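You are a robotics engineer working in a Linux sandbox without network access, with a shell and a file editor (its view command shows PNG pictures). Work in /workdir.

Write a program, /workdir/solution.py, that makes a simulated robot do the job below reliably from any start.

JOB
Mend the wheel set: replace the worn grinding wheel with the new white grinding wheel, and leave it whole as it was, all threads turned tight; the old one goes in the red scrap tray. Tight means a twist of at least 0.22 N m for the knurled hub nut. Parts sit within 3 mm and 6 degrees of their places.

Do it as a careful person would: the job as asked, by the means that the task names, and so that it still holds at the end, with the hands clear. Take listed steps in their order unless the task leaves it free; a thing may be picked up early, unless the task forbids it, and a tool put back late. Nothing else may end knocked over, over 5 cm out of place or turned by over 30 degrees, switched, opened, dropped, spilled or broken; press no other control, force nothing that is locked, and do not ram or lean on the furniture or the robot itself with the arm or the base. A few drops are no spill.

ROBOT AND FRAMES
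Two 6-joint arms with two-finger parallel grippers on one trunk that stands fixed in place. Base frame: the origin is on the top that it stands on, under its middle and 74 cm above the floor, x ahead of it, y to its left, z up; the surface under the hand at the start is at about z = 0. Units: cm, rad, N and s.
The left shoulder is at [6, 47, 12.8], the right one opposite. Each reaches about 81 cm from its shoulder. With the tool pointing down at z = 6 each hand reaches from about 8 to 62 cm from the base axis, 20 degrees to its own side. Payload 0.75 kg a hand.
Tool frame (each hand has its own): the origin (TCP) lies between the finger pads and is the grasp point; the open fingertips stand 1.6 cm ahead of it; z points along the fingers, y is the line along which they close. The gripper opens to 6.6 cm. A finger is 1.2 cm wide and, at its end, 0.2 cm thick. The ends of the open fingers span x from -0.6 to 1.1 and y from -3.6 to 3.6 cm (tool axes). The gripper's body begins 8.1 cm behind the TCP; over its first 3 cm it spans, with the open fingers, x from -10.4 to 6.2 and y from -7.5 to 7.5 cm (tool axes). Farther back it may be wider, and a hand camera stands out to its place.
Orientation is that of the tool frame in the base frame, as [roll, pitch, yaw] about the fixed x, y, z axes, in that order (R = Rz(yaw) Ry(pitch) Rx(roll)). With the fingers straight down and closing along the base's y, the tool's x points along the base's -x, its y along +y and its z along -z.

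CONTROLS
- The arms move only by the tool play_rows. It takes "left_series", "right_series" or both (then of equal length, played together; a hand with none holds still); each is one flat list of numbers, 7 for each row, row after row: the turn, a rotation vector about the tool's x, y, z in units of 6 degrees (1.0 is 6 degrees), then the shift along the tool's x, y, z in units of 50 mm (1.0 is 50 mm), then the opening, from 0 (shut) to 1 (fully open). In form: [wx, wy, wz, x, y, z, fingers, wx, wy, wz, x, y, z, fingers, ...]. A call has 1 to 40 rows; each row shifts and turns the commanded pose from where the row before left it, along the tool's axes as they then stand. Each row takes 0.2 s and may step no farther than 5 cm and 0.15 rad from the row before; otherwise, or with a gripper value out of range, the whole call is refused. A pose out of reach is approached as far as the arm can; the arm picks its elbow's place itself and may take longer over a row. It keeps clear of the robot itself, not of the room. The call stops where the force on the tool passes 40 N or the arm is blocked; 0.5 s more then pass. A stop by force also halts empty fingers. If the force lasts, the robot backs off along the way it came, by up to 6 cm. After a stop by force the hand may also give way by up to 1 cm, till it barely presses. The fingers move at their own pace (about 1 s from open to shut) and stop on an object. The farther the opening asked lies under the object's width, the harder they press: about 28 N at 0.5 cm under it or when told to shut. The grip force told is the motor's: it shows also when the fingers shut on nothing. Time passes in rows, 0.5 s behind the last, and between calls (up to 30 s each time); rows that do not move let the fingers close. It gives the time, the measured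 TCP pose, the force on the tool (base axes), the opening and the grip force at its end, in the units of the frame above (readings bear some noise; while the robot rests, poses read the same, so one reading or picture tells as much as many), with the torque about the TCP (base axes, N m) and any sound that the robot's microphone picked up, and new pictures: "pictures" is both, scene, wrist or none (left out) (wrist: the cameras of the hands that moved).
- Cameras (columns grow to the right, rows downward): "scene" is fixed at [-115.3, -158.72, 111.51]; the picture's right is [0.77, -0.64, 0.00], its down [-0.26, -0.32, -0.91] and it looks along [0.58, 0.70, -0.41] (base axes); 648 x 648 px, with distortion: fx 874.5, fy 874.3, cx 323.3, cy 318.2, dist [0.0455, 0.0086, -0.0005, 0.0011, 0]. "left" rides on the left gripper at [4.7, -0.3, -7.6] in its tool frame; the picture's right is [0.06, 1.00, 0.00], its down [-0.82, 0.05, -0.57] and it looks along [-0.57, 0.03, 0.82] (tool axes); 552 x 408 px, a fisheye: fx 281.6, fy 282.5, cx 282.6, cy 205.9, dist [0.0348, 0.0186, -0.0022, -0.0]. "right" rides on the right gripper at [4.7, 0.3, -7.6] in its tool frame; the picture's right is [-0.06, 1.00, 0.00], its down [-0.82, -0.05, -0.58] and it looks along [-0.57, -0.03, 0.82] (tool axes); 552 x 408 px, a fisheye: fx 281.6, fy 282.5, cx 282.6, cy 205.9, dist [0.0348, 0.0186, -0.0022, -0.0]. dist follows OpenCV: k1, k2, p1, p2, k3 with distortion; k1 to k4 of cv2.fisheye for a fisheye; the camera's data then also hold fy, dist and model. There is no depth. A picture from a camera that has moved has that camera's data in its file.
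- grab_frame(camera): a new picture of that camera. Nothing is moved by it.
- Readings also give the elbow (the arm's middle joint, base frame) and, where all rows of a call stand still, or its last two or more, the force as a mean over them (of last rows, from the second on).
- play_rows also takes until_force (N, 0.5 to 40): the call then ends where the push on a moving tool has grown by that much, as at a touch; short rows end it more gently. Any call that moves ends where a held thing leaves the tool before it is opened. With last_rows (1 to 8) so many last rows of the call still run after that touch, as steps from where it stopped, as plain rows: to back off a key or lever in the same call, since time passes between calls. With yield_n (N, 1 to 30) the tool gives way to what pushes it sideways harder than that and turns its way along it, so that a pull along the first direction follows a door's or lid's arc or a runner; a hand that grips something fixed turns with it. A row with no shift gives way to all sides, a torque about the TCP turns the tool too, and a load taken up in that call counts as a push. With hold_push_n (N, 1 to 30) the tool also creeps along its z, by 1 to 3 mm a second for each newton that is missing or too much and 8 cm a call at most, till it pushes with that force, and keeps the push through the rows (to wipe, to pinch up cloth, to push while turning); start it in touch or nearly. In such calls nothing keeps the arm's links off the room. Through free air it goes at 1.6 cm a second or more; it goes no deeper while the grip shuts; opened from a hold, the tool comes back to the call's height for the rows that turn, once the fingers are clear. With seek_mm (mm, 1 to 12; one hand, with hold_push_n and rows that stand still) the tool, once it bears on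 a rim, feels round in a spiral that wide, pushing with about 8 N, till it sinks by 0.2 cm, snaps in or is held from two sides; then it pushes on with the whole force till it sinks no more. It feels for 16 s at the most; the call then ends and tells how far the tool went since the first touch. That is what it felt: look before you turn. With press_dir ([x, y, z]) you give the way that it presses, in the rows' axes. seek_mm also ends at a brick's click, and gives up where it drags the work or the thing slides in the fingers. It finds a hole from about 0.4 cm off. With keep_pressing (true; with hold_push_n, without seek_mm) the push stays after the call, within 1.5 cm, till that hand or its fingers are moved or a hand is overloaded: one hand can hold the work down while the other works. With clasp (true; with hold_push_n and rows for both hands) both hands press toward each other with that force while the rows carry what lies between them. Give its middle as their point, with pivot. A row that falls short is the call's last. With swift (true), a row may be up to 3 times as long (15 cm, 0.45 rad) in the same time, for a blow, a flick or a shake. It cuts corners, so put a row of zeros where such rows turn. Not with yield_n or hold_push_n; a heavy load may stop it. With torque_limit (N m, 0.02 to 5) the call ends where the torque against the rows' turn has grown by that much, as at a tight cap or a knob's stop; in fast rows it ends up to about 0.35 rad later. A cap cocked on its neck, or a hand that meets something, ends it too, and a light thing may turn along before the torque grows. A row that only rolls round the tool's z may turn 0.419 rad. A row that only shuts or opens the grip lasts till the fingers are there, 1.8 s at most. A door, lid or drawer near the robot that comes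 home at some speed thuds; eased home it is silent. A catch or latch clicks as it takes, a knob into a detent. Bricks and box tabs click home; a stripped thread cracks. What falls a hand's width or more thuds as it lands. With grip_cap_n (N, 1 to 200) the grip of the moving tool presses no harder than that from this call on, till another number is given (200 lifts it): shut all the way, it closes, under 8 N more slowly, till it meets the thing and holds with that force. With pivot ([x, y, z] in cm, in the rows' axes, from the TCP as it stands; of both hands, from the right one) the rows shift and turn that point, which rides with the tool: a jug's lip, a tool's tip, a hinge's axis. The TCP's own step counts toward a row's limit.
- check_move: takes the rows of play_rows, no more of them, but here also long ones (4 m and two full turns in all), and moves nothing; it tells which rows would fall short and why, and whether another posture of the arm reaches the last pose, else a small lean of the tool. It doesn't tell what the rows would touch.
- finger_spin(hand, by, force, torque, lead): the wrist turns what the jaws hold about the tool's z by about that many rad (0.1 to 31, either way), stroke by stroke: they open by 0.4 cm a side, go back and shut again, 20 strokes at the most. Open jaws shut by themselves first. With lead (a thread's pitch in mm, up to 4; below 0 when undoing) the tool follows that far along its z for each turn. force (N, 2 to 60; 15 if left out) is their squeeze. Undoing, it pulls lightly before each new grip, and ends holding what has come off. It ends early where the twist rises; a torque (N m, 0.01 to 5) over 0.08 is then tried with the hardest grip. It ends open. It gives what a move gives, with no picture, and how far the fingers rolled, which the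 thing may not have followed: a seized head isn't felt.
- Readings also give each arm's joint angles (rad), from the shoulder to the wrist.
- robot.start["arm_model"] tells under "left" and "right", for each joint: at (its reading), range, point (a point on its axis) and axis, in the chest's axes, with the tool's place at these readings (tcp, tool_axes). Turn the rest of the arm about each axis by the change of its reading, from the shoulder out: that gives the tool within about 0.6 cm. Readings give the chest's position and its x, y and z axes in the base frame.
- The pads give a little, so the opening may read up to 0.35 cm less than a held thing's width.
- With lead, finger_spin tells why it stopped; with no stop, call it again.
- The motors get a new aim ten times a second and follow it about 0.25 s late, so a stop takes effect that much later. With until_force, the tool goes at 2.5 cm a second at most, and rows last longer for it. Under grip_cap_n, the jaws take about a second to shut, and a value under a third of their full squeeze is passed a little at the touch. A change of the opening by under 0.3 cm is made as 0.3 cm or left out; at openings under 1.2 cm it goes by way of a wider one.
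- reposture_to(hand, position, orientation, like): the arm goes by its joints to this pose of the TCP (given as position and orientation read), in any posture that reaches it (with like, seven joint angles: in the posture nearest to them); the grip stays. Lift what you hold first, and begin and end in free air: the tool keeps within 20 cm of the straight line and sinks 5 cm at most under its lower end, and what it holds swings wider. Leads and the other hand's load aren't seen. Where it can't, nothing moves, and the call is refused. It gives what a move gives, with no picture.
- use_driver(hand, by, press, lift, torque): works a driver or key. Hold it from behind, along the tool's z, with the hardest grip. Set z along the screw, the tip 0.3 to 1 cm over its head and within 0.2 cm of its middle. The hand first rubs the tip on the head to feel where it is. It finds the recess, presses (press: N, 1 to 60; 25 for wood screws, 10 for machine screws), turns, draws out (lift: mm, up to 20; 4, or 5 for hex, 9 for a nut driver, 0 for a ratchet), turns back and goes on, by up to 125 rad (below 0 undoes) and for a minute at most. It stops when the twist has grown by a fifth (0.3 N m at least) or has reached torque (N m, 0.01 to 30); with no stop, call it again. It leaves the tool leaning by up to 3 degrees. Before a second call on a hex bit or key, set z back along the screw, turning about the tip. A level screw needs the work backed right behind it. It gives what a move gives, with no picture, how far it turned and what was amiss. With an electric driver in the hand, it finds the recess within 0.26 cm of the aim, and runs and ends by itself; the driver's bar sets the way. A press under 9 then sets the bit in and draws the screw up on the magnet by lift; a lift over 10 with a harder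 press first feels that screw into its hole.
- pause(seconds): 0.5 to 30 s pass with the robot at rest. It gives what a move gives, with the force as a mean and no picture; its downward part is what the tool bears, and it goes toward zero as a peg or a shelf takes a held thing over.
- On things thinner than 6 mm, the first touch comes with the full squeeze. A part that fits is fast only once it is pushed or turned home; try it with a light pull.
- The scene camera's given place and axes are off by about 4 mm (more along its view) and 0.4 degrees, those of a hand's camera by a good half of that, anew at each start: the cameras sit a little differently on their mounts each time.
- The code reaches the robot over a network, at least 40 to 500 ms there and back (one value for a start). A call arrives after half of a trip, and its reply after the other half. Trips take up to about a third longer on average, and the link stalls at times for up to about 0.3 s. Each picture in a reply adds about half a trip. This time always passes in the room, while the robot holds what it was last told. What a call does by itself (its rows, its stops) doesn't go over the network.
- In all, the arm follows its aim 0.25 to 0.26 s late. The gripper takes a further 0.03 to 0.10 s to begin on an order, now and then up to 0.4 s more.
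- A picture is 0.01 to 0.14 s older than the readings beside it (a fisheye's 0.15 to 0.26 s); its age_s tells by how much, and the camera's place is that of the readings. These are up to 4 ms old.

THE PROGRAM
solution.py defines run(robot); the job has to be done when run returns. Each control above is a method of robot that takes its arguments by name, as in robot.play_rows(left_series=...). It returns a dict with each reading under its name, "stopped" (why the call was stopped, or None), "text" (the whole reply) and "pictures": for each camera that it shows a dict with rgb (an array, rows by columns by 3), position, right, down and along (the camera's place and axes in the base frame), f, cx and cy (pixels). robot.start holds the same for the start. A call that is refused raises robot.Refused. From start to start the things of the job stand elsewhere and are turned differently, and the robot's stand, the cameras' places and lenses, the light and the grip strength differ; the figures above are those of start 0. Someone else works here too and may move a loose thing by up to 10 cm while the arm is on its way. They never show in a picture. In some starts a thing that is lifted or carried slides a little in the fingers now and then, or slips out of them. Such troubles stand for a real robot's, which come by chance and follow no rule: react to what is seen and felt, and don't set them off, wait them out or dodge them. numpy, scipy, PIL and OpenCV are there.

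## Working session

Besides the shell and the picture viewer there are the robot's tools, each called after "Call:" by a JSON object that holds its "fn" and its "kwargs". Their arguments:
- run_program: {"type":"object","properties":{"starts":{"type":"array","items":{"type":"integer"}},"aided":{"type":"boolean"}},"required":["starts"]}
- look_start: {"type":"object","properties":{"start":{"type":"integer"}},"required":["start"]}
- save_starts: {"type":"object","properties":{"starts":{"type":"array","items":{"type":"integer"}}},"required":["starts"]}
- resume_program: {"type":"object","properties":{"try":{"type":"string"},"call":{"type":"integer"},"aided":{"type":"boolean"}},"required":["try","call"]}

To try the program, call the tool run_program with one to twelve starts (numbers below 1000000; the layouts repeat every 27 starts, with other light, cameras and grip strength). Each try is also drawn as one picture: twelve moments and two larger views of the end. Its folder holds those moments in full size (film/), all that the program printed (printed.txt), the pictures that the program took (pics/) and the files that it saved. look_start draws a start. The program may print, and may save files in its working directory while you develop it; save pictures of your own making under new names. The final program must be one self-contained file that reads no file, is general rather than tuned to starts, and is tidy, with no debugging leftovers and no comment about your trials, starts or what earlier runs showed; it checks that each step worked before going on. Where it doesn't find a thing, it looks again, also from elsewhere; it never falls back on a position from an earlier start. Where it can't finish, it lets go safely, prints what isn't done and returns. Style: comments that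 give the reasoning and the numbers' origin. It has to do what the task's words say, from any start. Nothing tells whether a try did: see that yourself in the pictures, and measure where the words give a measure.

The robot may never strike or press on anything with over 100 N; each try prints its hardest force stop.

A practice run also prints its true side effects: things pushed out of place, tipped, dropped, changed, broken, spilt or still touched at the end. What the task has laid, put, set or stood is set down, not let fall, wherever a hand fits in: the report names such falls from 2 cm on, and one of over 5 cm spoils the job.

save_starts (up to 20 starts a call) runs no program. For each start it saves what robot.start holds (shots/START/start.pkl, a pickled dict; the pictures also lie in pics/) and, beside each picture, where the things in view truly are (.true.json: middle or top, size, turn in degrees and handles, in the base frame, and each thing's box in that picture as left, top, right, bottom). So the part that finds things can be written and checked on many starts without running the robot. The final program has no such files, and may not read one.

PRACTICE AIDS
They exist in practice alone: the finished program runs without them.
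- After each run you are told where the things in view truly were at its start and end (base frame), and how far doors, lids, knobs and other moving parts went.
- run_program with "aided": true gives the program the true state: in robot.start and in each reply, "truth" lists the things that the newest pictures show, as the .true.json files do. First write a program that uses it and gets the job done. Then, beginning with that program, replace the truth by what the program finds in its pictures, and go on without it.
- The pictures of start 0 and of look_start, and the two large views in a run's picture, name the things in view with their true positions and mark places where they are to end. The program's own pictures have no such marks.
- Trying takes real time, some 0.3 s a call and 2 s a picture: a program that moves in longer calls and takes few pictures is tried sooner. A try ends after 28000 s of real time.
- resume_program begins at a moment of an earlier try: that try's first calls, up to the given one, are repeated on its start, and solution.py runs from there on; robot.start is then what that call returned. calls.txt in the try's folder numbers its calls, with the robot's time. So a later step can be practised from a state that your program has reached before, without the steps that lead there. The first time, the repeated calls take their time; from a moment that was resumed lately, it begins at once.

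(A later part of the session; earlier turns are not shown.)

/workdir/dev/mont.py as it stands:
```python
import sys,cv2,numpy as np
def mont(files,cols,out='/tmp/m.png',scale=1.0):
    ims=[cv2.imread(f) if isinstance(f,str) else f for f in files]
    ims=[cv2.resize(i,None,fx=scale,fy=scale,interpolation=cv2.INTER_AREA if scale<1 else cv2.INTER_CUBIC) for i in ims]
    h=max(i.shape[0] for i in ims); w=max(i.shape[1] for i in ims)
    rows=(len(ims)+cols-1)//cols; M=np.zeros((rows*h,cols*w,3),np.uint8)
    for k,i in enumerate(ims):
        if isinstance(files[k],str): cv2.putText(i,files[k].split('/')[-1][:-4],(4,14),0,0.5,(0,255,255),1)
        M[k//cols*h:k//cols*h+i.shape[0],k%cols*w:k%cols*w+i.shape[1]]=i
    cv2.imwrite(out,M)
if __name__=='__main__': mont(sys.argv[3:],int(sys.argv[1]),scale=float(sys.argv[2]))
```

```bash
cd /workdir; cut -c1-220 runs/024_start0/log.txt
```

```text
#1 0s       TRUTH wheel rest [19.  28.5  2.3] -> [33.  13.5  2.3] 0
#3 4s       TRUTH wheel rest [33.  13.5  2.3] -> [ 6.  18.5  2.3] 0
#5 7s   search pink wheel 1 [18.58  1.29 10.7   0.  ] 0.66
#51 85s   search leaflet 12 [41.02 -7.19 -0.    6.27] 0.9
#51 85s   search tray 12 [ 23.82 -23.31   0.     2.12] 0.84
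#51 85s   search white wheel 12 [ 6.4  18.69  3.4   0.  ] 0.88
#51 85s   search rest 12 [19.57 28.73  0.    0.  ] 0.86
#51 85s   search rest 12 [33.49 13.28  0.    0.  ] 0.84
#51 85s   search rest 12 [ 14.44 -44.24   0.     0.  ] 0.43
#51 85s SHIFT [ 0.36 -0.03 -0.  ] cpu 34.436960547
#51 85s saved s00
#51 85s PICK nut right bearing 180 roll 0 clear 2.1 [ 1.32  0.37  1.15 -0.04  1.62  1.32]
#54 120s   ease right True z 17.65 lag [ 0.   -0.01 -0.2 ] gap 6.6
#55 121s   ease right True z 17.00 lag [ 0.04  0.03 -0.05] gap 6.6
#57 123s   roll 2.85 -> 2.84 twist 0.0 lag [-0.11 -0.07 -0.12] gap 6.2
#61 130s   roll -2.85 -> -2.83 twist 0.09 lag [0.02 0.02 0.12] gap 4.88
#63 135s   roll 2.85 -> 2.84 twist 0.0 lag [0.07 0.01 0.13] gap 6.16
#70 145s   roll -2.85 -> -2.84 twist 0.04 lag [-0.05 -0.06  0.16] gap 4.96
#72 150s   roll 2.85 -> 2.84 twist 0.01 lag [ 0.1  -0.01  0.23] gap 6.16
#78 159s   roll -2.85 -> -2.84 twist 0.07 lag [0.05 0.04 0.16] gap 4.88
#80 163s   roll 2.85 -> 2.84 twist 0.02 lag [0.14 0.02 0.14] gap 6.16
#84 170s   roll -2.85 -> -2.84 twist 0.04 lag [0.03 0.01 0.15] gap 4.96
#86 175s   roll 2.85 -> 2.84 twist 0.01 lag [ 0.05 -0.05  0.13] gap 6.16
#93 185s   roll -2.85 -> -2.84 twist 0.06 lag [ 0.1   0.07 -0.06] gap 4.88
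#95 190s   roll 2.85 -> 2.84 twist 0.02 lag [ 0.14  0.09 -0.05] gap 6.16
#99 197s   roll -2.85 -> -2.84 twist 0.03 lag [0.01 0.03 0.01] gap 4.94
#101 201s   roll 1.32 -> 1.31 twist 0.02 lag [-0.03 -0.02 -0.  ] gap 6.6
#104 204s   ease right True z 18.17 lag [-0.03 -0.   -0.23] gap 4.88
#105 206s   ease right True z 19.99 lag [-0.08 -0.01 -0.26] gap 4.88
#112 214s   grip [-0.06 -0.03  1.88] [ -0.52  -1.7  -57.27] nut [34.37 -2.54  6.68] err [ 0.   -0.14  0.08] tilt 1.9/0 true [34.0, -2.4, 7.6] slack [ 0.01 -0.01 -0.05]
#112 214s LOWER nut [34.36 -2.53  0.  ] bearing 150 clear 2.5 [ 1.02  0.67  1.06 -0.04  1.42  1.54]
#113 214s       TRUTH knurled hub nut [34.  -2.4  7.6] -> [33.7 -2.4  2.7] 2
#115 217s       TRUTH knurled hub nut [33.7 -2.4  2.7] -> [34.1 -2.3  2.7] 2
#118 220s       TRUTH knurled hub nut [34.1 -2.3  2.7] -> [34.1 -2.3  1.1] 2
#118 222s   ease right True z 2.04 lag [0.08 0.   0.08] gap 4.88
#122 226s   search nut 1 [34.  -2.3  0.   0. ] 0.83
#122 226s   refind True nut [34.21 -2.45  0.  ] err [-0.25 -0.11  0.  ] tilt 0.0/0 true [34.1, -2.3, 1.0]
#122 226s saved s01
#122 226s PICK collar left bearing 30 roll 0 clear 2.5 [ 1.33  0.6   0.76 -0.04  1.82 -1.21]
#126 234s   ease left True z 15.76 lag [ 0.01 -0.04 -0.04] gap 6.6
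#127 235s   ease left True z 15.48 lag [ 0.01 -0.04 -0.02] gap 6.6
#129 238s   ease left True z 16.29 lag [ 0.01  0.05 -0.  ] gap 4.42
#130 240s   ease left True z 18.49 lag [ 0.01 -0.03 -0.17] gap 4.42
#131 241s   ease left True z 20.28 lag [ 0.03 -0.02  0.03] gap 4.42
#136 248s   grip [ 0.04 -0.02  1.77] [ -1.77   0.29 -57.27] collar [22.45 17.49  6.73] err [ 0.06  0.02 -0.02] tilt 1.7/0 true [22.0, 17.5, 7.5] slack [ 0.    0.04 -0.02]
#136 248s LOWER collar [22.36 17.47  0.  ] bearing 0 clear 2.5 [ 1.07  0.05  2.   -0.04  1.13 -2.  ]
#137 248s       TRUTH brass thrust collar [21.9 17.5  7.3] -> [22.  17.4  2.5] 2
#139 251s       TRUTH brass thrust collar [22.  17.4  2.5] -> [22.  17.5  0.9] 2
#139 253s   ease left True z 1.89 lag [ 0.06 -0.01  0.04] gap 4.42
#143 257s   search collar 1 [22.47 17.46  0.    0.  ] 0.95
#143 257s   refind True collar [22.47 17.46 -0.  ] err [ 0.11 -0.01 -0.05] tilt 0.0/0 true [22.0, 17.5, 0.8]
#143 257s saved s02
#143 257s PICK flange right bearing 180 roll 0 clear 2.5 [ 1.32  0.37  1.15 -0.04  1.62  1.32]
#147 265s   ease right True z 14.36 lag [0.05 0.   0.06] gap 6.56
#148 266s   ease right True z 13.93 lag [ 0.06 -0.01  0.03] gap 6.56
#150 269s   ease right True z 14.55 lag [ 0.03 -0.03 -0.14] gap 5.76
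#151 270s   ease right True z 16.70 lag [ 0.02 -0.08 -0.37] gap 5.76
#152 273s   ease right True z 19.81 lag [ 0.02 -0.   -0.44] gap 5.76
#157 279s   grip [0.06 0.02 2.07] [  0.49  -1.76 -57.27] flange [ -1.72 -12.6    6.34] err [-0.07  0.11 -0.16] tilt 1.6/0 true [-2.0, -12.7, 7.3] slack [-0.05 -0.   -0.08]
#157 279s LOWER flange [ -1.64 -12.53   0.  ] bearing 225 clear 2.5 [ 1.81  0.1   1.95 -0.04  1.09  1.02]
#158 279s       TRUTH steel flange [ -2.1 -12.6   7.3] -> [ -1.9 -12.7   2.7] 2
#161 284s       TRUTH steel flange [ -1.9 -12.7   2.7] -> [ -2.  -12.5   2.5] 2
#162 285s       TRUTH steel flange [ -2.  -12.5   2.5] -> [ -2.  -12.8   2.6] 2
#163 286s       TRUTH steel flange [ -2.  -12.8   2.6] -> [ -2.  -12.5   1.2] 2
#163 288s   ease right True z 2.26 lag [-0.1   0.1   0.12] gap 5.76
#164 288s       TRUTH steel flange [ -2.  -12.5   1.2] -> [ -2.1 -12.4   0.8] 0
#167 292s   search flange 1 [ -1.95 -12.05   0.     0.  ] 0.77
#167 292s   refind True flange [ -2.01 -12.26   0.  ] err [-0.27  0.17  0.  ] tilt 0.0/0 true [-2.1, -12.4, 0.8]
#167 292s saved s03
#167 292s PICK pink wheel left bearing 68 roll 0 clear 2.5 [ 0.74  0.12  2.15  1.61  1.25 -0.59]
#173 305s   ease left True z 11.37 lag [ 0.14 -0.13 -0.07] gap 2.8
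#174 306s   ease left True z 11.33 lag [ 0.17 -0.01 -0.07] gap 2.8
#180 313s   ease left True z 11.90 lag [-0.02 -0.   -0.  ] gap 1.28
#181 315s   ease left True z 14.00 lag [ 0.    0.   -0.26] gap 1.28
#182 318s   ease left True z 19.18 lag [ 0.17 -0.18  0.22] gap 1.28
#189 329s   search pink wheel 1 [33.62 13.64 14.36  0.  ] 0.78
#189 329s   grip [-0.04  0.56  5.84] [  0.09 -57.29   0.39] pink wheel [33.49 13.65 14.44] err [ 0.07 -0.07  0.07] tilt 14.3/14 true [33.1, 13.6, 15.0] slack [-0.04 -0.02  0.04]
#189 329s   search rest 1 [33.47 13.61 -0.    0.  ] 0.98
#189 329s   refind True rest [33.47 13.44 -0.  ] err [ 0.11 -0.03 -0.  ] tilt 0.0/0 true [33.0, 13.5, 2.3]
#189 329s LOWER pink wheel [33.47 13.44  3.4 ] bearing 105 clear 2.5 [ 0.27 -0.28  2.53  1.56  0.99 -0.51]
#192 333s       TRUTH pink grinding wheel [33.  13.8  6.1] -> [32.9 13.8  4.8] 14
#192 335s   ease left True z 6.21 lag [-0.09  0.    0.19] gap 1.28
#193 335s       TRUTH pink grinding wheel [32.9 13.8  4.8] -> [32.9 14.   4.1] 0
#197 344s   search pink wheel 1 [33.29 13.69  3.4   0.  ] 0.85
#197 344s   refind True pink wheel [33.31 13.82  3.4 ] err [ 0.05 -0.15 -0.05] tilt 0.0/0 true [32.9, 14.0, 4.1]
#197 344s saved s04
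#197 344s PICK spacer right bearing 180 roll 0 clear 2.5 [ 1.32  0.37  1.13 -0.04  1.64  1.32]
#201 353s   ease right True z 12.16 lag [-0.    0.04  0.06] gap 6.6
#202 354s   ease right True z 10.81 lag [-0.04 -0.06  0.01] gap 6.6
#204 356s   ease right True z 11.50 lag [-0.05  0.05 -0.08] gap 5.72
#205 358s   ease right True z 13.63 lag [-0.03 -0.01 -0.29] gap 5.72
#206 361s   ease right True z 17.61 lag [-0.03 -0.09 -0.22] gap 5.72
#207 363s   ease right True z 20.76 lag [-0.03 -0.12 -0.19] gap 5.72
#211 369s   grip [0.05 0.01 2.51] [ -1.62  -0.15 -57.27] spacer [  0.44 -20.51   6.54] err [-0.1   0.1   0.09] tilt 1.5/0 true [0.2, -20.6, 7.7] slack [-0.04  0.02 -0.03]
#211 369s LOWER spacer [  0.36 -20.53   0.  ] bearing 150 clear 2.5 [ 1.8  -0.16  2.24 -0.04  1.07  2.32]
#212 369s       TRUTH green wheel spacer [  0.  -20.6   7.7] -> [  0.2 -20.7   2.9] 1
#216 374s       TRUTH green wheel spacer [  0.2 -20.7   2.9] -> [  0.2 -20.6   1.4] 1
#216 376s   ease right True z 2.73 lag [0.06 0.01 0.14] gap 5.72
#220 380s   search spacer 1 [ -0.09 -20.23   0.     0.  ] 0.72
#220 380s   refind True spacer [  0.02 -20.34  -0.  ] err [-0.55  0.3  -0.05] tilt 0.0/0 true [0.2, -20.6, 1.3]
#220 380s saved s05
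#220 380s PICK worn wheel right bearing 225 roll 0 clear 2.1 [ 1.97 -0.09  2.42 -1.76  1.16  0.77]
#226 391s   ease right True z 7.61 lag [-0.02  0.05 -0.1 ] gap 2.8
#227 393s   ease right True z 7.38 lag [-0.09  0.03 -0.29] gap 2.8
#232 398s   ease right True z 8.56 lag [-0.03  0.05  0.12] gap 1.28
#233 400s   ease right True z 10.87 lag [-0.03  0.02  0.08] gap 1.28
#234 402s   ease right True z 14.63 lag [-0.02 -0.03 -0.05] gap 1.28
#235 405s   ease right True z 19.18 lag [-0.12  0.08  0.22] gap 1.28
#244 418s   search worn wheel 1 [ 22.79 -22.23  13.69   0.  ] 0.8
#244 418s   grip [-0.05  0.6   5.65] [  0.21 -57.29   1.02] worn wheel [ 22.92 -22.66  13.57] err [-0.13  0.02  0.24] tilt 28.9/29 true [23.0, -22.7, 13.9] slack [ 0.   -0.05  0.03]
#244 418s   search tray 1 [ 23.48 -23.93  -0.     0.  ] 0.96
#244 418s   refind True tray [ 23.92 -22.89  -0.  ] err [ 0.06 -0.16 -0.  ] tilt 0.0/0 true [23.5, -22.7, 1.5]
#244 418s LOWER worn wheel [ 23.92 -22.89   0.4 ] bearing 172 clear 2.5 [ 1.85 -0.16  2.14 -0.8   1.56  0.57]
#249 424s       TRUTH worn grinding wheel [ 23.3 -22.9   5.8] -> [ 23.3 -22.8   4.4] 27
#249 426s   ease right True z 7.14 lag [0.   0.06 0.04] gap 1.28
#250 426s       TRUTH worn grinding wheel [ 23.3 -22.8   4.4] -> [ 22.6 -22.8   3. ] 16
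#251 429s       TRUTH worn grinding wheel [ 22.6 -22.8   3. ] -> [ 20.7 -22.7   2.5] 11
#252 432s       TRUTH worn grinding wheel [ 20.7 -22.7   2.5] -> [ 20.6 -22.8   1.1] 0
#254 436s   search worn wheel 1 [ 20.86 -22.77   0.4    0.  ] 0.89
#254 436s   refind True worn wheel [ 20.86 -22.77   0.4 ] err [-0.1   0.06 -0.05] tilt 0.0/0 true [20.6, -22.8, 1.1]
#254 436s saved s06
#254 436s PICK white wheel left bearing 142 roll 180 clear 1.9 [ 2.71 -0.14  2.38  2.11 -1.64 -2.26]
#260 450s   search white wheel 1 [ 6.44 18.32  3.4   0.  ] 0.66
#260 450s   refind True white wheel [ 6.49 18.57  3.4 ] err [ 0.13  0.1  -0.05] tilt 0.0/0 true [6.0, 18.5, 4.1]
#263 455s   ease left True z 6.12 lag [-0.11 -0.18 -0.02] gap 6.6
#264 457s   ease left True z 6.15 lag [-0.09 -0.14  0.02] gap 6.6
#267 459s       TRUTH white grinding wheel [ 6.  18.5  4.1] -> [ 6.2 18.3  4.6] 13
#269 464s   ease left True z 7.00 lag [-0.02  0.01  0.08] gap 1.28
#270 466s   ease left True z 9.18 lag [-0.   -0.01 -0.11] gap 1.28
#271 468s   ease left True z 13.19 lag [-0.07 -0.08 -0.04] gap 1.28
#272 470s   ease left True z 16.34 lag [-0.16 -0.1  -0.05] gap 1.28
#281 485s   search white wheel 1 [18.45 -3.4  18.92  0.  ] 0.81
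#281 485s   grip [ 0.03 -0.58  6.6 ] [ 0.29 57.3   0.06] white wheel [18.41 -3.42 18.99] err [-0.05 -0.09  0.14] tilt 0.6/0 true [18.1, -3.3, 19.5] slack [-0.01 -0.02  0.06]
#281 485s LOWER white wheel [18.36 -2.53  6.9 ] bearing 98 clear 2.3 [ 1.16 -0.21  2.54 -0.53 -0.59 -1.13]
#285 491s   ease left True z 16.58 lag [0.01 0.03 0.16] gap 1.28
#286 493s   ease left False z 15.33 lag [ 0.03 -0.01  0.66] gap 1.28
#287 496s   ease left True z 19.06 lag [ 0.02 -0.12  0.14] gap 1.28
#290 498s   search white wheel 1 [18.31 -2.58 18.43  0.  ] 0.82
#290 498s   grip [-0.02 -0.6   6.57] [ 0.16 57.3   0.24] white wheel [18.31 -2.51 18.41] err [ 0.04 -0.08  0.16] tilt 0.2/0 true [17.9, -2.4, 18.9] slack [ 0.01 -0.03  0.1 ]
#295 504s   ease left True z 16.40 lag [-0.16 -0.07 -0.01] gap 1.28
#296 506s   ease left False z 15.24 lag [-0.07 -0.05  0.57] gap 1.28
#297 509s   ease left True z 18.86 lag [-0.13 -0.14 -0.06] gap 1.28
#303 514s   search white wheel 1 [18.71 -2.58 18.17  0.  ] 0.81
#303 514s   grip [ 0.   -0.55  6.62] [ 0.04 57.3   0.06] white wheel [18.55 -2.64 18.22] err [-0.01 -0.11  0.17] tilt 0.3/1 true [18.2, -2.5, 18.7] slack [ 0.   -0.01  0.06]
#308 521s   ease left True z 16.81 lag [ 0.01 -0.03  0.42] gap 1.28
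#309 522s   ease left False z 15.41 lag [-0.05 -0.1   0.76] gap 1.28
#310 525s   ease left True z 19.16 lag [-0.14 -0.18  0.27] gap 1.28
#315 529s   search white wheel 1 [18.54 -2.79 18.41  0.  ] 0.82
#315 529s   grip [ 0.   -0.56  6.64] [ 0.17 57.3   0.23] white wheel [18.43 -2.75 18.41] err [-0.03 -0.12  0.16] tilt 0.3/0 true [18.1, -2.6, 18.9] slack [-0.01 -0.03  0.08]
#321 537s   ease left True z 16.76 lag [-0.09 -0.07  0.38] gap 1.28
#322 538s   ease left False z 15.43 lag [-0.1  -0.09  0.8 ] gap 1.28
#323 541s   ease left True z 18.85 lag [-0.19 -0.1  -0.03] gap 1.28
#329 546s   search white wheel 1 [18.41 -2.45 18.27  0.  ] 0.82
#329 546s   grip [ 0.04 -0.57  6.65] [ 0.11 57.29  0.33] white wheel [18.45 -2.37 18.26] err [-0.01 -0.15  0.21] tilt 0.6/1 true [18.1, -2.2, 18.7] slack [-0.01 -0.02  0.08]
#335 554s   ease left True z 16.53 lag [0.04 0.01 0.15] gap 1.28
#336 556s   ease left True z 14.85 lag [ 0.15 -0.01  0.22] gap 1.28
#337 559s   ease left True z 9.71 lag [ 0.15 -0.06  0.23] gap 1.28
#342 567s   search white wheel 1 [18.49 -2.5   6.9   0.  ] 0.85
#342 567s   refind True white wheel [18.38 -2.5   6.9 ] err [ 0.02  0.03 -0.05] tilt 0.0/0 true [18.0, -2.5, 7.6]
#342 567s saved s07
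#342 567s PICK spacer right bearing 240 roll 0 clear 2.5 [ 1.81 -0.16  2.23 -0.04  1.07  0.76]
#347 575s   search spacer 1 [  0.39 -20.23  -0.     0.  ] 0.75
#347 575s   refind True spacer [  0.4 -20.6   0. ] err [-0.16  0.03 -0.05] tilt 0.0/0 true [0.2, -20.6, 1.3]
#352 582s   ease right True z 3.91 lag [-0.09  0.01  0.01] gap 6.6
#353 583s   ease right True z 2.60 lag [-0.13  0.05 -0.  ] gap 6.6
#356 585s       TRUTH green wheel spacer [  0.2 -20.6   1.4] -> [  0.2 -20.8   2. ] 0
#356 586s   ease right True z 3.24 lag [ 0.1  -0.14 -0.12] gap 5.72
#357 586s       TRUTH green wheel spacer [  0.2 -20.8   2. ] -> [  0.2 -20.8   4.2] 0
#357 588s   ease right True z 5.51 lag [ 0.04 -0.14 -0.15] gap 5.72
#358 591s   ease right True z 9.05 lag [-0.02 -0.08 -0.05] gap 5.72
#361 596s   grip [-0.07  0.01  2.45] [ -1.48   0.25 -57.28] spacer [18.43 -2.46 18.51] err [ 0.1  -0.04  0.06] tilt 1.5/0 true [18.0, -2.4, 19.7] slack [ 0.03 -0.02 -0.02]
#361 596s LOWER spacer [18.36 -2.53  8.2 ] bearing 150 clear 2.5 [ 1.32  0.37  1.13 -0.04  1.64  1.84]
#365 601s   ease right True z 18.50 lag [0.05 0.06 0.2 ] gap 5.72
#366 603s   ease right False z 17.06 lag [-0.01  0.01  0.52] gap 5.72
#367 606s   ease right True z 21.02 lag [-0.02  0.    0.23] gap 5.72
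#373 611s   grip [-0.05  0.02  2.44] [ -1.45  -0.12 -57.28] spacer [18.4  -2.62 18.32] err [0.03 0.01 0.07] tilt 0.3/2 true [18.0, -2.6, 19.5] slack [ 0.03 -0.01 -0.02]
#375 614s   ease right True z 18.61 lag [-0.01  0.06  0.32] gap 5.72
#376 616s   ease right True z 16.63 lag [0.02 0.01 0.1 ] gap 5.72
#377 619s   ease right True z 10.96 lag [0.06 0.   0.25] gap 5.72
#381 623s   search spacer 1 None 0.0
#381 623s   refind False spacer [18.36 -2.53  8.2 ] err [ 0.    0.   -0.05] tilt 0.0/0 true [18.0, -2.5, 9.5]
#381 623s Traceback (most recent call last):
  File "solution.py", line 1714, in run
    name,on=job.steps[0]; job.bring(job.room.named(name)[0],on); job.steps.pop(0)
                          ~~~~~~~~~^^^^^^^^^^^^^^^^^^^^^^^^^^^^
  File "solution.py", line 1608, in bring
    return self.set_down(ways[0], on, place)
           ~~~~~~~~~~~~~^^^^^^^^^^^^^^^^^^^^
  File "solution.py", line 1537, in set_down
    raise Mishap(f"the {part.name} does not show at its place")
<run_path>.Mishap: the spacer does not show at its place

#381 623s END cpu 60.045326706 wall 447.42831230163574
```

```bash
cd /workdir; cut -c1-220 runs/024_start3/log.txt | grep -v roll
```

```text
#2 2s       TRUTH wheel rest [ 11.  -28.5   2.3] -> [ 25.9 -11.7   2.3] 0
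#4 5s   search pink wheel 1 [12.38  3.06 10.7   0.  ] 0.75
#5 5s       TRUTH wheel rest [ 25.9 -11.7   2.3] -> [ -3.  -13.5   2.3] 0
#49 86s   search leaflet 12 [-11.03  -0.76  -0.     3.24] 0.92
#49 86s   search tray 12 [21.07 22.58  0.    1.63] 0.86
#49 86s   search white wheel 12 [ 25.94 -11.68   3.4    0.  ] 0.83
#49 86s   search rest 12 [ 11.07 -28.39   0.     0.  ] 0.87
#49 86s   search rest 12 [ -2.96 -13.79   0.     0.  ] 0.85
#49 86s   search rest 12 [ 40.42 -20.69   0.     0.  ] 0.43
#49 86s SHIFT [ 0.12 -0.06 -0.  ] cpu 36.842452799
#49 86s saved s00
#52 121s   ease left True z 17.73 lag [ 0.05 -0.03 -0.12] gap 6.6
#53 122s   ease left True z 17.00 lag [ 0.05 -0.01 -0.05] gap 6.6
#94 201s   ease left True z 18.28 lag [-0.02  0.06 -0.11] gap 4.86
#95 202s   ease left True z 19.98 lag [-0.02  0.07 -0.27] gap 4.86
#102 211s   grip [-0.06 -0.05  2.02] [  0.07  -1.67 -57.27] nut [ 2.13 14.39  6.5 ] err [-0.07  0.08 -0.  ] tilt 2.0/0 true [2.1, 14.4, 7.5] slack [-0.01  0.03 -0.01]
#102 211s LOWER nut [ 2.12 14.44  0.  ] bearing 345 clear 2.5 [ 1.7   0.01  2.05 -0.02  1.06 -1.73]
#103 211s       TRUTH knurled hub nut [ 2.  14.5  7.5] -> [ 2.1 14.4  2.8] 2
#104 213s       TRUTH knurled hub nut [ 2.1 14.4  2.8] -> [ 2.1 14.4  2.5] 2
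#106 215s       TRUTH knurled hub nut [ 2.1 14.4  2.5] -> [ 2.  14.3  2.8] 1
#108 217s       TRUTH knurled hub nut [ 2.  14.3  2.8] -> [ 2.  14.1  1.2] 1
#108 219s   ease left True z 2.21 lag [-0.12 -0.2   0.11] gap 4.86
#112 223s   search nut 1 [ 2.46 14.04  0.    0.  ] 0.93
#112 223s   refind True nut [ 2.06 14.11 -0.  ] err [ 0.04  0.07 -0.  ] tilt 0.0/0 true [1.9, 14.1, 1.0]
#112 223s saved s01
#118 236s   ease right True z 15.85 lag [-0.04  0.    0.05] gap 6.6
#119 237s   ease right True z 15.67 lag [0.03 0.02 0.17] gap 6.6
#125 244s   ease right True z 16.28 lag [ 0.03  0.   -0.02] gap 4.41
#126 246s   ease right True z 18.55 lag [ 0.09  0.03 -0.12] gap 4.41
#127 247s   ease right True z 20.20 lag [ 0.06 -0.03 -0.05] gap 4.41
#130 251s   grip [-0.04 -0.04  1.81] [ -1.78  -0.1  -57.27] collar [ 12.22 -13.59   6.42] err [ 0.03 -0.01 -0.03] tilt 2.0/0 true [12.1, -13.5, 7.2] slack [ 0.05  0.   -0.01]
#130 251s LOWER collar [ 12.12 -13.56   0.  ] bearing 225 clear 2.0 [1.38 0.05 2.   0.01 1.1  0.56]
#131 251s       TRUTH brass thrust collar [ 12.  -13.5   7.3] -> [ 12.  -13.6   2.4] 2
#132 253s       TRUTH brass thrust collar [ 12.  -13.6   2.4] -> [ 12.  -13.6   0.8] 2
#132 255s   ease right True z 1.83 lag [ 0.08 -0.   -0.06] gap 4.41
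#136 259s   search collar 1 [ 12.11 -13.57   0.     0.  ] 0.97
#136 259s   refind True collar [ 12.18 -13.61  -0.  ] err [ 0.06  0.05 -0.05] tilt 0.0/0 true [12.0, -13.6, 0.8]
#136 259s saved s02
#143 272s   ease left True z 14.34 lag [-0.07 -0.01  0.04] gap 6.57
#144 272s   ease left True z 13.93 lag [-0.06 -0.05  0.03] gap 6.57
#146 275s   ease left True z 14.60 lag [-0.01 -0.01 -0.09] gap 5.7
#147 277s   ease left True z 16.92 lag [-0.01  0.   -0.16] gap 5.7
#148 279s   ease left True z 20.10 lag [-0.01 -0.04 -0.15] gap 5.7
#153 286s   grip [0.08 0.07 1.82] [ -2.61  -0.74 -57.23] flange [-5.87 12.4   6.61] err [-0.12 -0.01  0.11] tilt 2.9/1 true [-5.9, 12.5, 7.3] slack [-0.03 -0.01 -0.  ]
#153 286s LOWER flange [-5.88 12.44  0.  ] bearing 330 clear 2.3 [ 1.91  0.12  1.91 -0.02  1.09 -1.78]
#154 286s       TRUTH steel flange [-5.8 12.4  7.2] -> [-6.  12.6  2.5] 2
#155 288s       TRUTH steel flange [-6.  12.6  2.5] -> [-5.9 12.5  2.2] 3
#158 292s       TRUTH steel flange [-5.9 12.5  2.2] -> [-6.1 12.4  0.9] 2
#158 294s   ease left True z 2.05 lag [-0.15 -0.12  0.16] gap 5.7
#162 298s   search flange 1 [-5.99 11.75  0.    0.  ] 0.77
#162 298s   refind True flange [-6.05 11.81 -0.  ] err [-0.06 -0.53 -0.  ] tilt 0.0/0 true [-6.1, 12.4, 0.8]
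#162 298s saved s03
#169 313s   ease right True z 11.40 lag [ 0.04  0.03 -0.04] gap 2.79
#170 315s   ease right True z 11.23 lag [ 0.04  0.05 -0.17] gap 2.79
#175 320s   ease right True z 11.91 lag [-0.   -0.06 -0.  ] gap 1.26
#176 322s   ease right True z 14.36 lag [ 0.03 -0.09  0.11] gap 1.26
#177 325s   ease right True z 19.23 lag [0.02 0.02 0.27] gap 1.26
#183 335s   search pink wheel 1 [ 11.45 -28.95  14.33   0.  ] 0.84
#183 335s   grip [0.02 0.61 5.83] [  0.46 -57.29   0.39] pink wheel [ 11.45 -28.83  14.36] err [ 0.01 -0.07 -0.01] tilt 14.6/15 true [11.2, -28.6, 15.0] slack [ 0.02 -0.01  0.03]
#183 335s   search rest 1 [ 11.19 -29.26  -0.     0.  ] 0.95
#183 335s   refind True rest [ 11.15 -28.46  -0.  ] err [ 0.04  0.1  -0.  ] tilt 0.0/0 true [11.0, -28.5, 2.3]
#183 335s LOWER pink wheel [ 11.15 -28.46   3.4 ] bearing 322 clear 2.5 [ 0.02 -0.03  2.26  0.68  1.96  2.1 ]
#186 339s       TRUTH pink grinding wheel [ 11.  -28.7   6.3] -> [ 11.  -28.5   4.7] 14
#186 341s   ease right True z 6.06 lag [-0.08 -0.02 -0.  ] gap 1.26
#187 341s       TRUTH pink grinding wheel [ 11.  -28.5   4.7] -> [ 11.2 -28.7   4.1] 0
#191 350s   search pink wheel 1 [ 11.47 -28.71   3.4    0.  ] 0.88
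#191 350s   refind True pink wheel [ 11.39 -28.76   3.4 ] err [ 0.07  0.   -0.05] tilt 0.0/0 true [11.2, -28.7, 4.1]
#191 350s saved s04
#195 358s   ease left True z 12.07 lag [ 0.02  0.05 -0.03] gap 6.6
#196 360s   ease left True z 10.77 lag [ 0.06 -0.04 -0.03] gap 6.6
#198 362s   ease left True z 11.50 lag [ 0.02  0.   -0.08] gap 5.73
#199 364s   ease left True z 13.85 lag [ 0.03  0.   -0.07] gap 5.73
#200 367s   ease left True z 17.86 lag [ 0.03 -0.07  0.03] gap 5.73
#201 369s   ease left True z 20.69 lag [ 0.03 -0.04 -0.26] gap 5.73
#207 377s   grip [ 0.03 -0.07  2.38] [ -1.27  -0.05 -57.28] spacer [ 4.18 22.55  6.7 ] err [-0.06  0.1   0.15] tilt 1.2/0 true [4.1, 22.5, 7.8] slack [ 0.    0.07 -0.07]
#207 377s LOWER spacer [ 4.12 22.44  0.  ] bearing 15 clear 2.5 [ 1.66 -0.26  2.32 -0.02  1.06 -1.25]
#208 377s       TRUTH green wheel spacer [ 4.  22.4  7.9] -> [ 4.  22.5  2.8] 1
#209 379s       TRUTH green wheel spacer [ 4.  22.5  2.8] -> [ 4.2 22.5  2.6] 1
#210 380s       TRUTH green wheel spacer [ 4.2 22.5  2.6] -> [ 4.  22.3  2.9] 2
#211 381s       TRUTH green wheel spacer [ 4.  22.3  2.9] -> [ 3.8 22.4  1.3] 1
#211 383s   ease left True z 2.55 lag [-0.19  0.03  0.09] gap 5.73
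#215 388s   search spacer 1 [ 3.78 22.    0.    0.  ] 0.81
#215 388s   refind True spacer [ 3.93 22.47  0.  ] err [ 0.01  0.13 -0.05] tilt 0.0/0 true [3.8, 22.4, 1.3]
#215 388s saved s05
#222 400s   ease left True z 7.94 lag [0.04 0.01 0.23] gap 2.79
#223 402s   ease left True z 7.89 lag [ 0.01 -0.06  0.22] gap 2.79
#229 408s   ease left True z 8.68 lag [ 0.   -0.05  0.23] gap 1.29
#230 410s   ease left True z 11.10 lag [-0.02 -0.02  0.31] gap 1.29
#231 413s   ease left True z 14.99 lag [-0.    0.02  0.32] gap 1.29
#232 416s   ease left True z 19.34 lag [ 0.07 -0.03  0.39] gap 1.29
#238 426s   search worn wheel 1 [21.44 22.32 13.52  0.  ] 0.87
#238 426s   grip [0.07 0.66 5.8 ] [  0.55 -57.28   1.24] worn wheel [21.3  22.68 13.5 ] err [0.01 0.09 0.17] tilt 29.1/28 true [20.9, 22.5, 13.9] slack [-0.01 -0.02  0.12]
#238 426s   search tray 1 [20.  22.1 -0.   0. ] 0.97
#238 426s   refind True tray [20.63 22.1  -0.  ] err [ 0.11  0.06 -0.  ] tilt 0.0/0 true [20.4, 22.1, 1.5]
#238 426s LOWER worn wheel [20.63 22.1   0.4 ] bearing 30 clear 2.5 [ 0.33  0.14  1.78  0.59  1.8  -0.77]
#244 433s       TRUTH worn grinding wheel [21.  22.3  6.2] -> [21.  22.3  4.4] 27
#244 435s   ease left True z 7.23 lag [0.06 0.01 0.02] gap 1.29
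#245 435s       TRUTH worn grinding wheel [21.  22.3  4.4] -> [21.6 22.7  3.1] 16
#246 438s       TRUTH worn grinding wheel [21.6 22.7  3.1] -> [23.  23.6  2.5] 12
#247 442s       TRUTH worn grinding wheel [23.  23.6  2.5] -> [22.7 23.6  1.1] 0
#249 445s   search worn wheel 1 [22.75 23.48  0.4   0.  ] 0.91
#249 445s   refind True worn wheel [22.75 23.48  0.4 ] err [-0.07 -0.06 -0.05] tilt 0.0/0 true [22.7, 23.6, 1.1]
#249 445s saved s06
#253 452s   search white wheel 1 [ 26.12 -11.78   3.4    0.  ] 0.87
#253 452s   refind True white wheel [ 26.1  -11.63   3.4 ] err [ 0.09  0.13 -0.05] tilt 0.0/0 true [25.9, -11.7, 4.1]
#259 460s   ease left True z 6.13 lag [-0.08 -0.1  -0.01] gap 6.57
#260 462s   ease left True z 6.13 lag [-0.13 -0.1  -0.  ] gap 6.57
#265 467s       TRUTH white grinding wheel [ 25.9 -11.7   4.1] -> [ 25.7 -11.9   4.6] 12
#267 471s   ease left True z 7.07 lag [ 0.1  -0.03  0.15] gap 1.29
#268 473s   ease left True z 9.39 lag [-0.02  0.03  0.09] gap 1.29
#269 476s   ease left True z 13.62 lag [ 0.07 -0.07  0.38] gap 1.29
#270 478s   ease left False z 16.89 lag [-0.01 -0.03  0.5 ] gap 1.29
#271 478s       TRUTH white grinding wheel [ 25.6 -11.9  15.4] -> [ 25.5 -11.8   4.7] 14
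#271 484s   ease left True z 6.16 lag [-0.08  0.12  0.02] gap 1.29
#272 484s       TRUTH white grinding wheel [ 25.5 -11.8   4.7] -> [ 25.7 -11.6   4.1] 0
#274 492s Traceback (most recent call last):
  File "solution.py", line 1714, in run
    name,on=job.steps[0]; job.bring(job.room.named(name)[0],on); job.steps.pop(0)
                          ~~~~~~~~~^^^^^^^^^^^^^^^^^^^^^^^^^^^^
  File "solution.py", line 1607, in bring
    if self.pick_up(ways[0]):
       ~~~~~~~~~~~~^^^^^^^^^
  File "solution.py", line 1674, in g
    r=f(s,*a,**k)
  File "solution.py", line 1396, in pick_up
    self.lift(way)
    ~~~~~~~~~^^^^^
  File "solution.py", line 1436, in lift
    raise Mishap(f"the {part.name} did not come up")
<run_path>.Mishap: the white wheel did not come up

#274 492s END cpu 53.969990527 wall 340.10532808303833
```

```bash
cd /workdir; ls runs/024_start0 | head -80 | tr '\n' ' '; python3 dev/mont.py 4 1 runs/024_start0/v0[1-6]*.jpg runs/024_start0/v1[01]*.jpg runs/024_start3/v06*.jpg runs/024_start0/v2[2-5]*.jpg
```

```text
calls.txt film film.png log.txt pics printed.txt s00.pkl s01.pkl s02.pkl s03.pkl s04.pkl s05.pkl s06.pkl s07.pkl solution.py v01.pkl v01_gripnut.jpg v02.pkl v02_refindnut.jpg v03.pkl v03_gripcollar.jpg v04.pkl v04_refindcollar.jpg v05.pkl v05_gripflange.jpg v06.pkl v06_refindflange.jpg v07.pkl v07_grippinkwheel.jpg v08.pkl v08_refindrest.jpg v09.pkl v09_refindpinkwheel.jpg v10.pkl v10_gripspacer.jpg v11.pkl v11_refindspacer.jpg v12.pkl v12_gripwornwheel.jpg v13.pkl v13_refindtray.jpg v14.pkl v14_refindwornwheel.jpg v15.pkl v15_refindwhitewheel.jpg v16.pkl v16_gripwhitewheel.jpg v17.pkl v17_gripwhitewheel.jpg v18.pkl v18_gripwhitewheel.jpg v19.pkl v19_gripwhitewheel.jpg v20.pkl v20_gripwhitewheel.jpg v21.pkl v21_refindwhitewheel.jpg v22.pkl v22_refindspacer.jpg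 v23.pkl v23_gripspacer.jpg v24.pkl v24_gripspacer.jpg v25.pkl v25_refindspacer.jpg 
```

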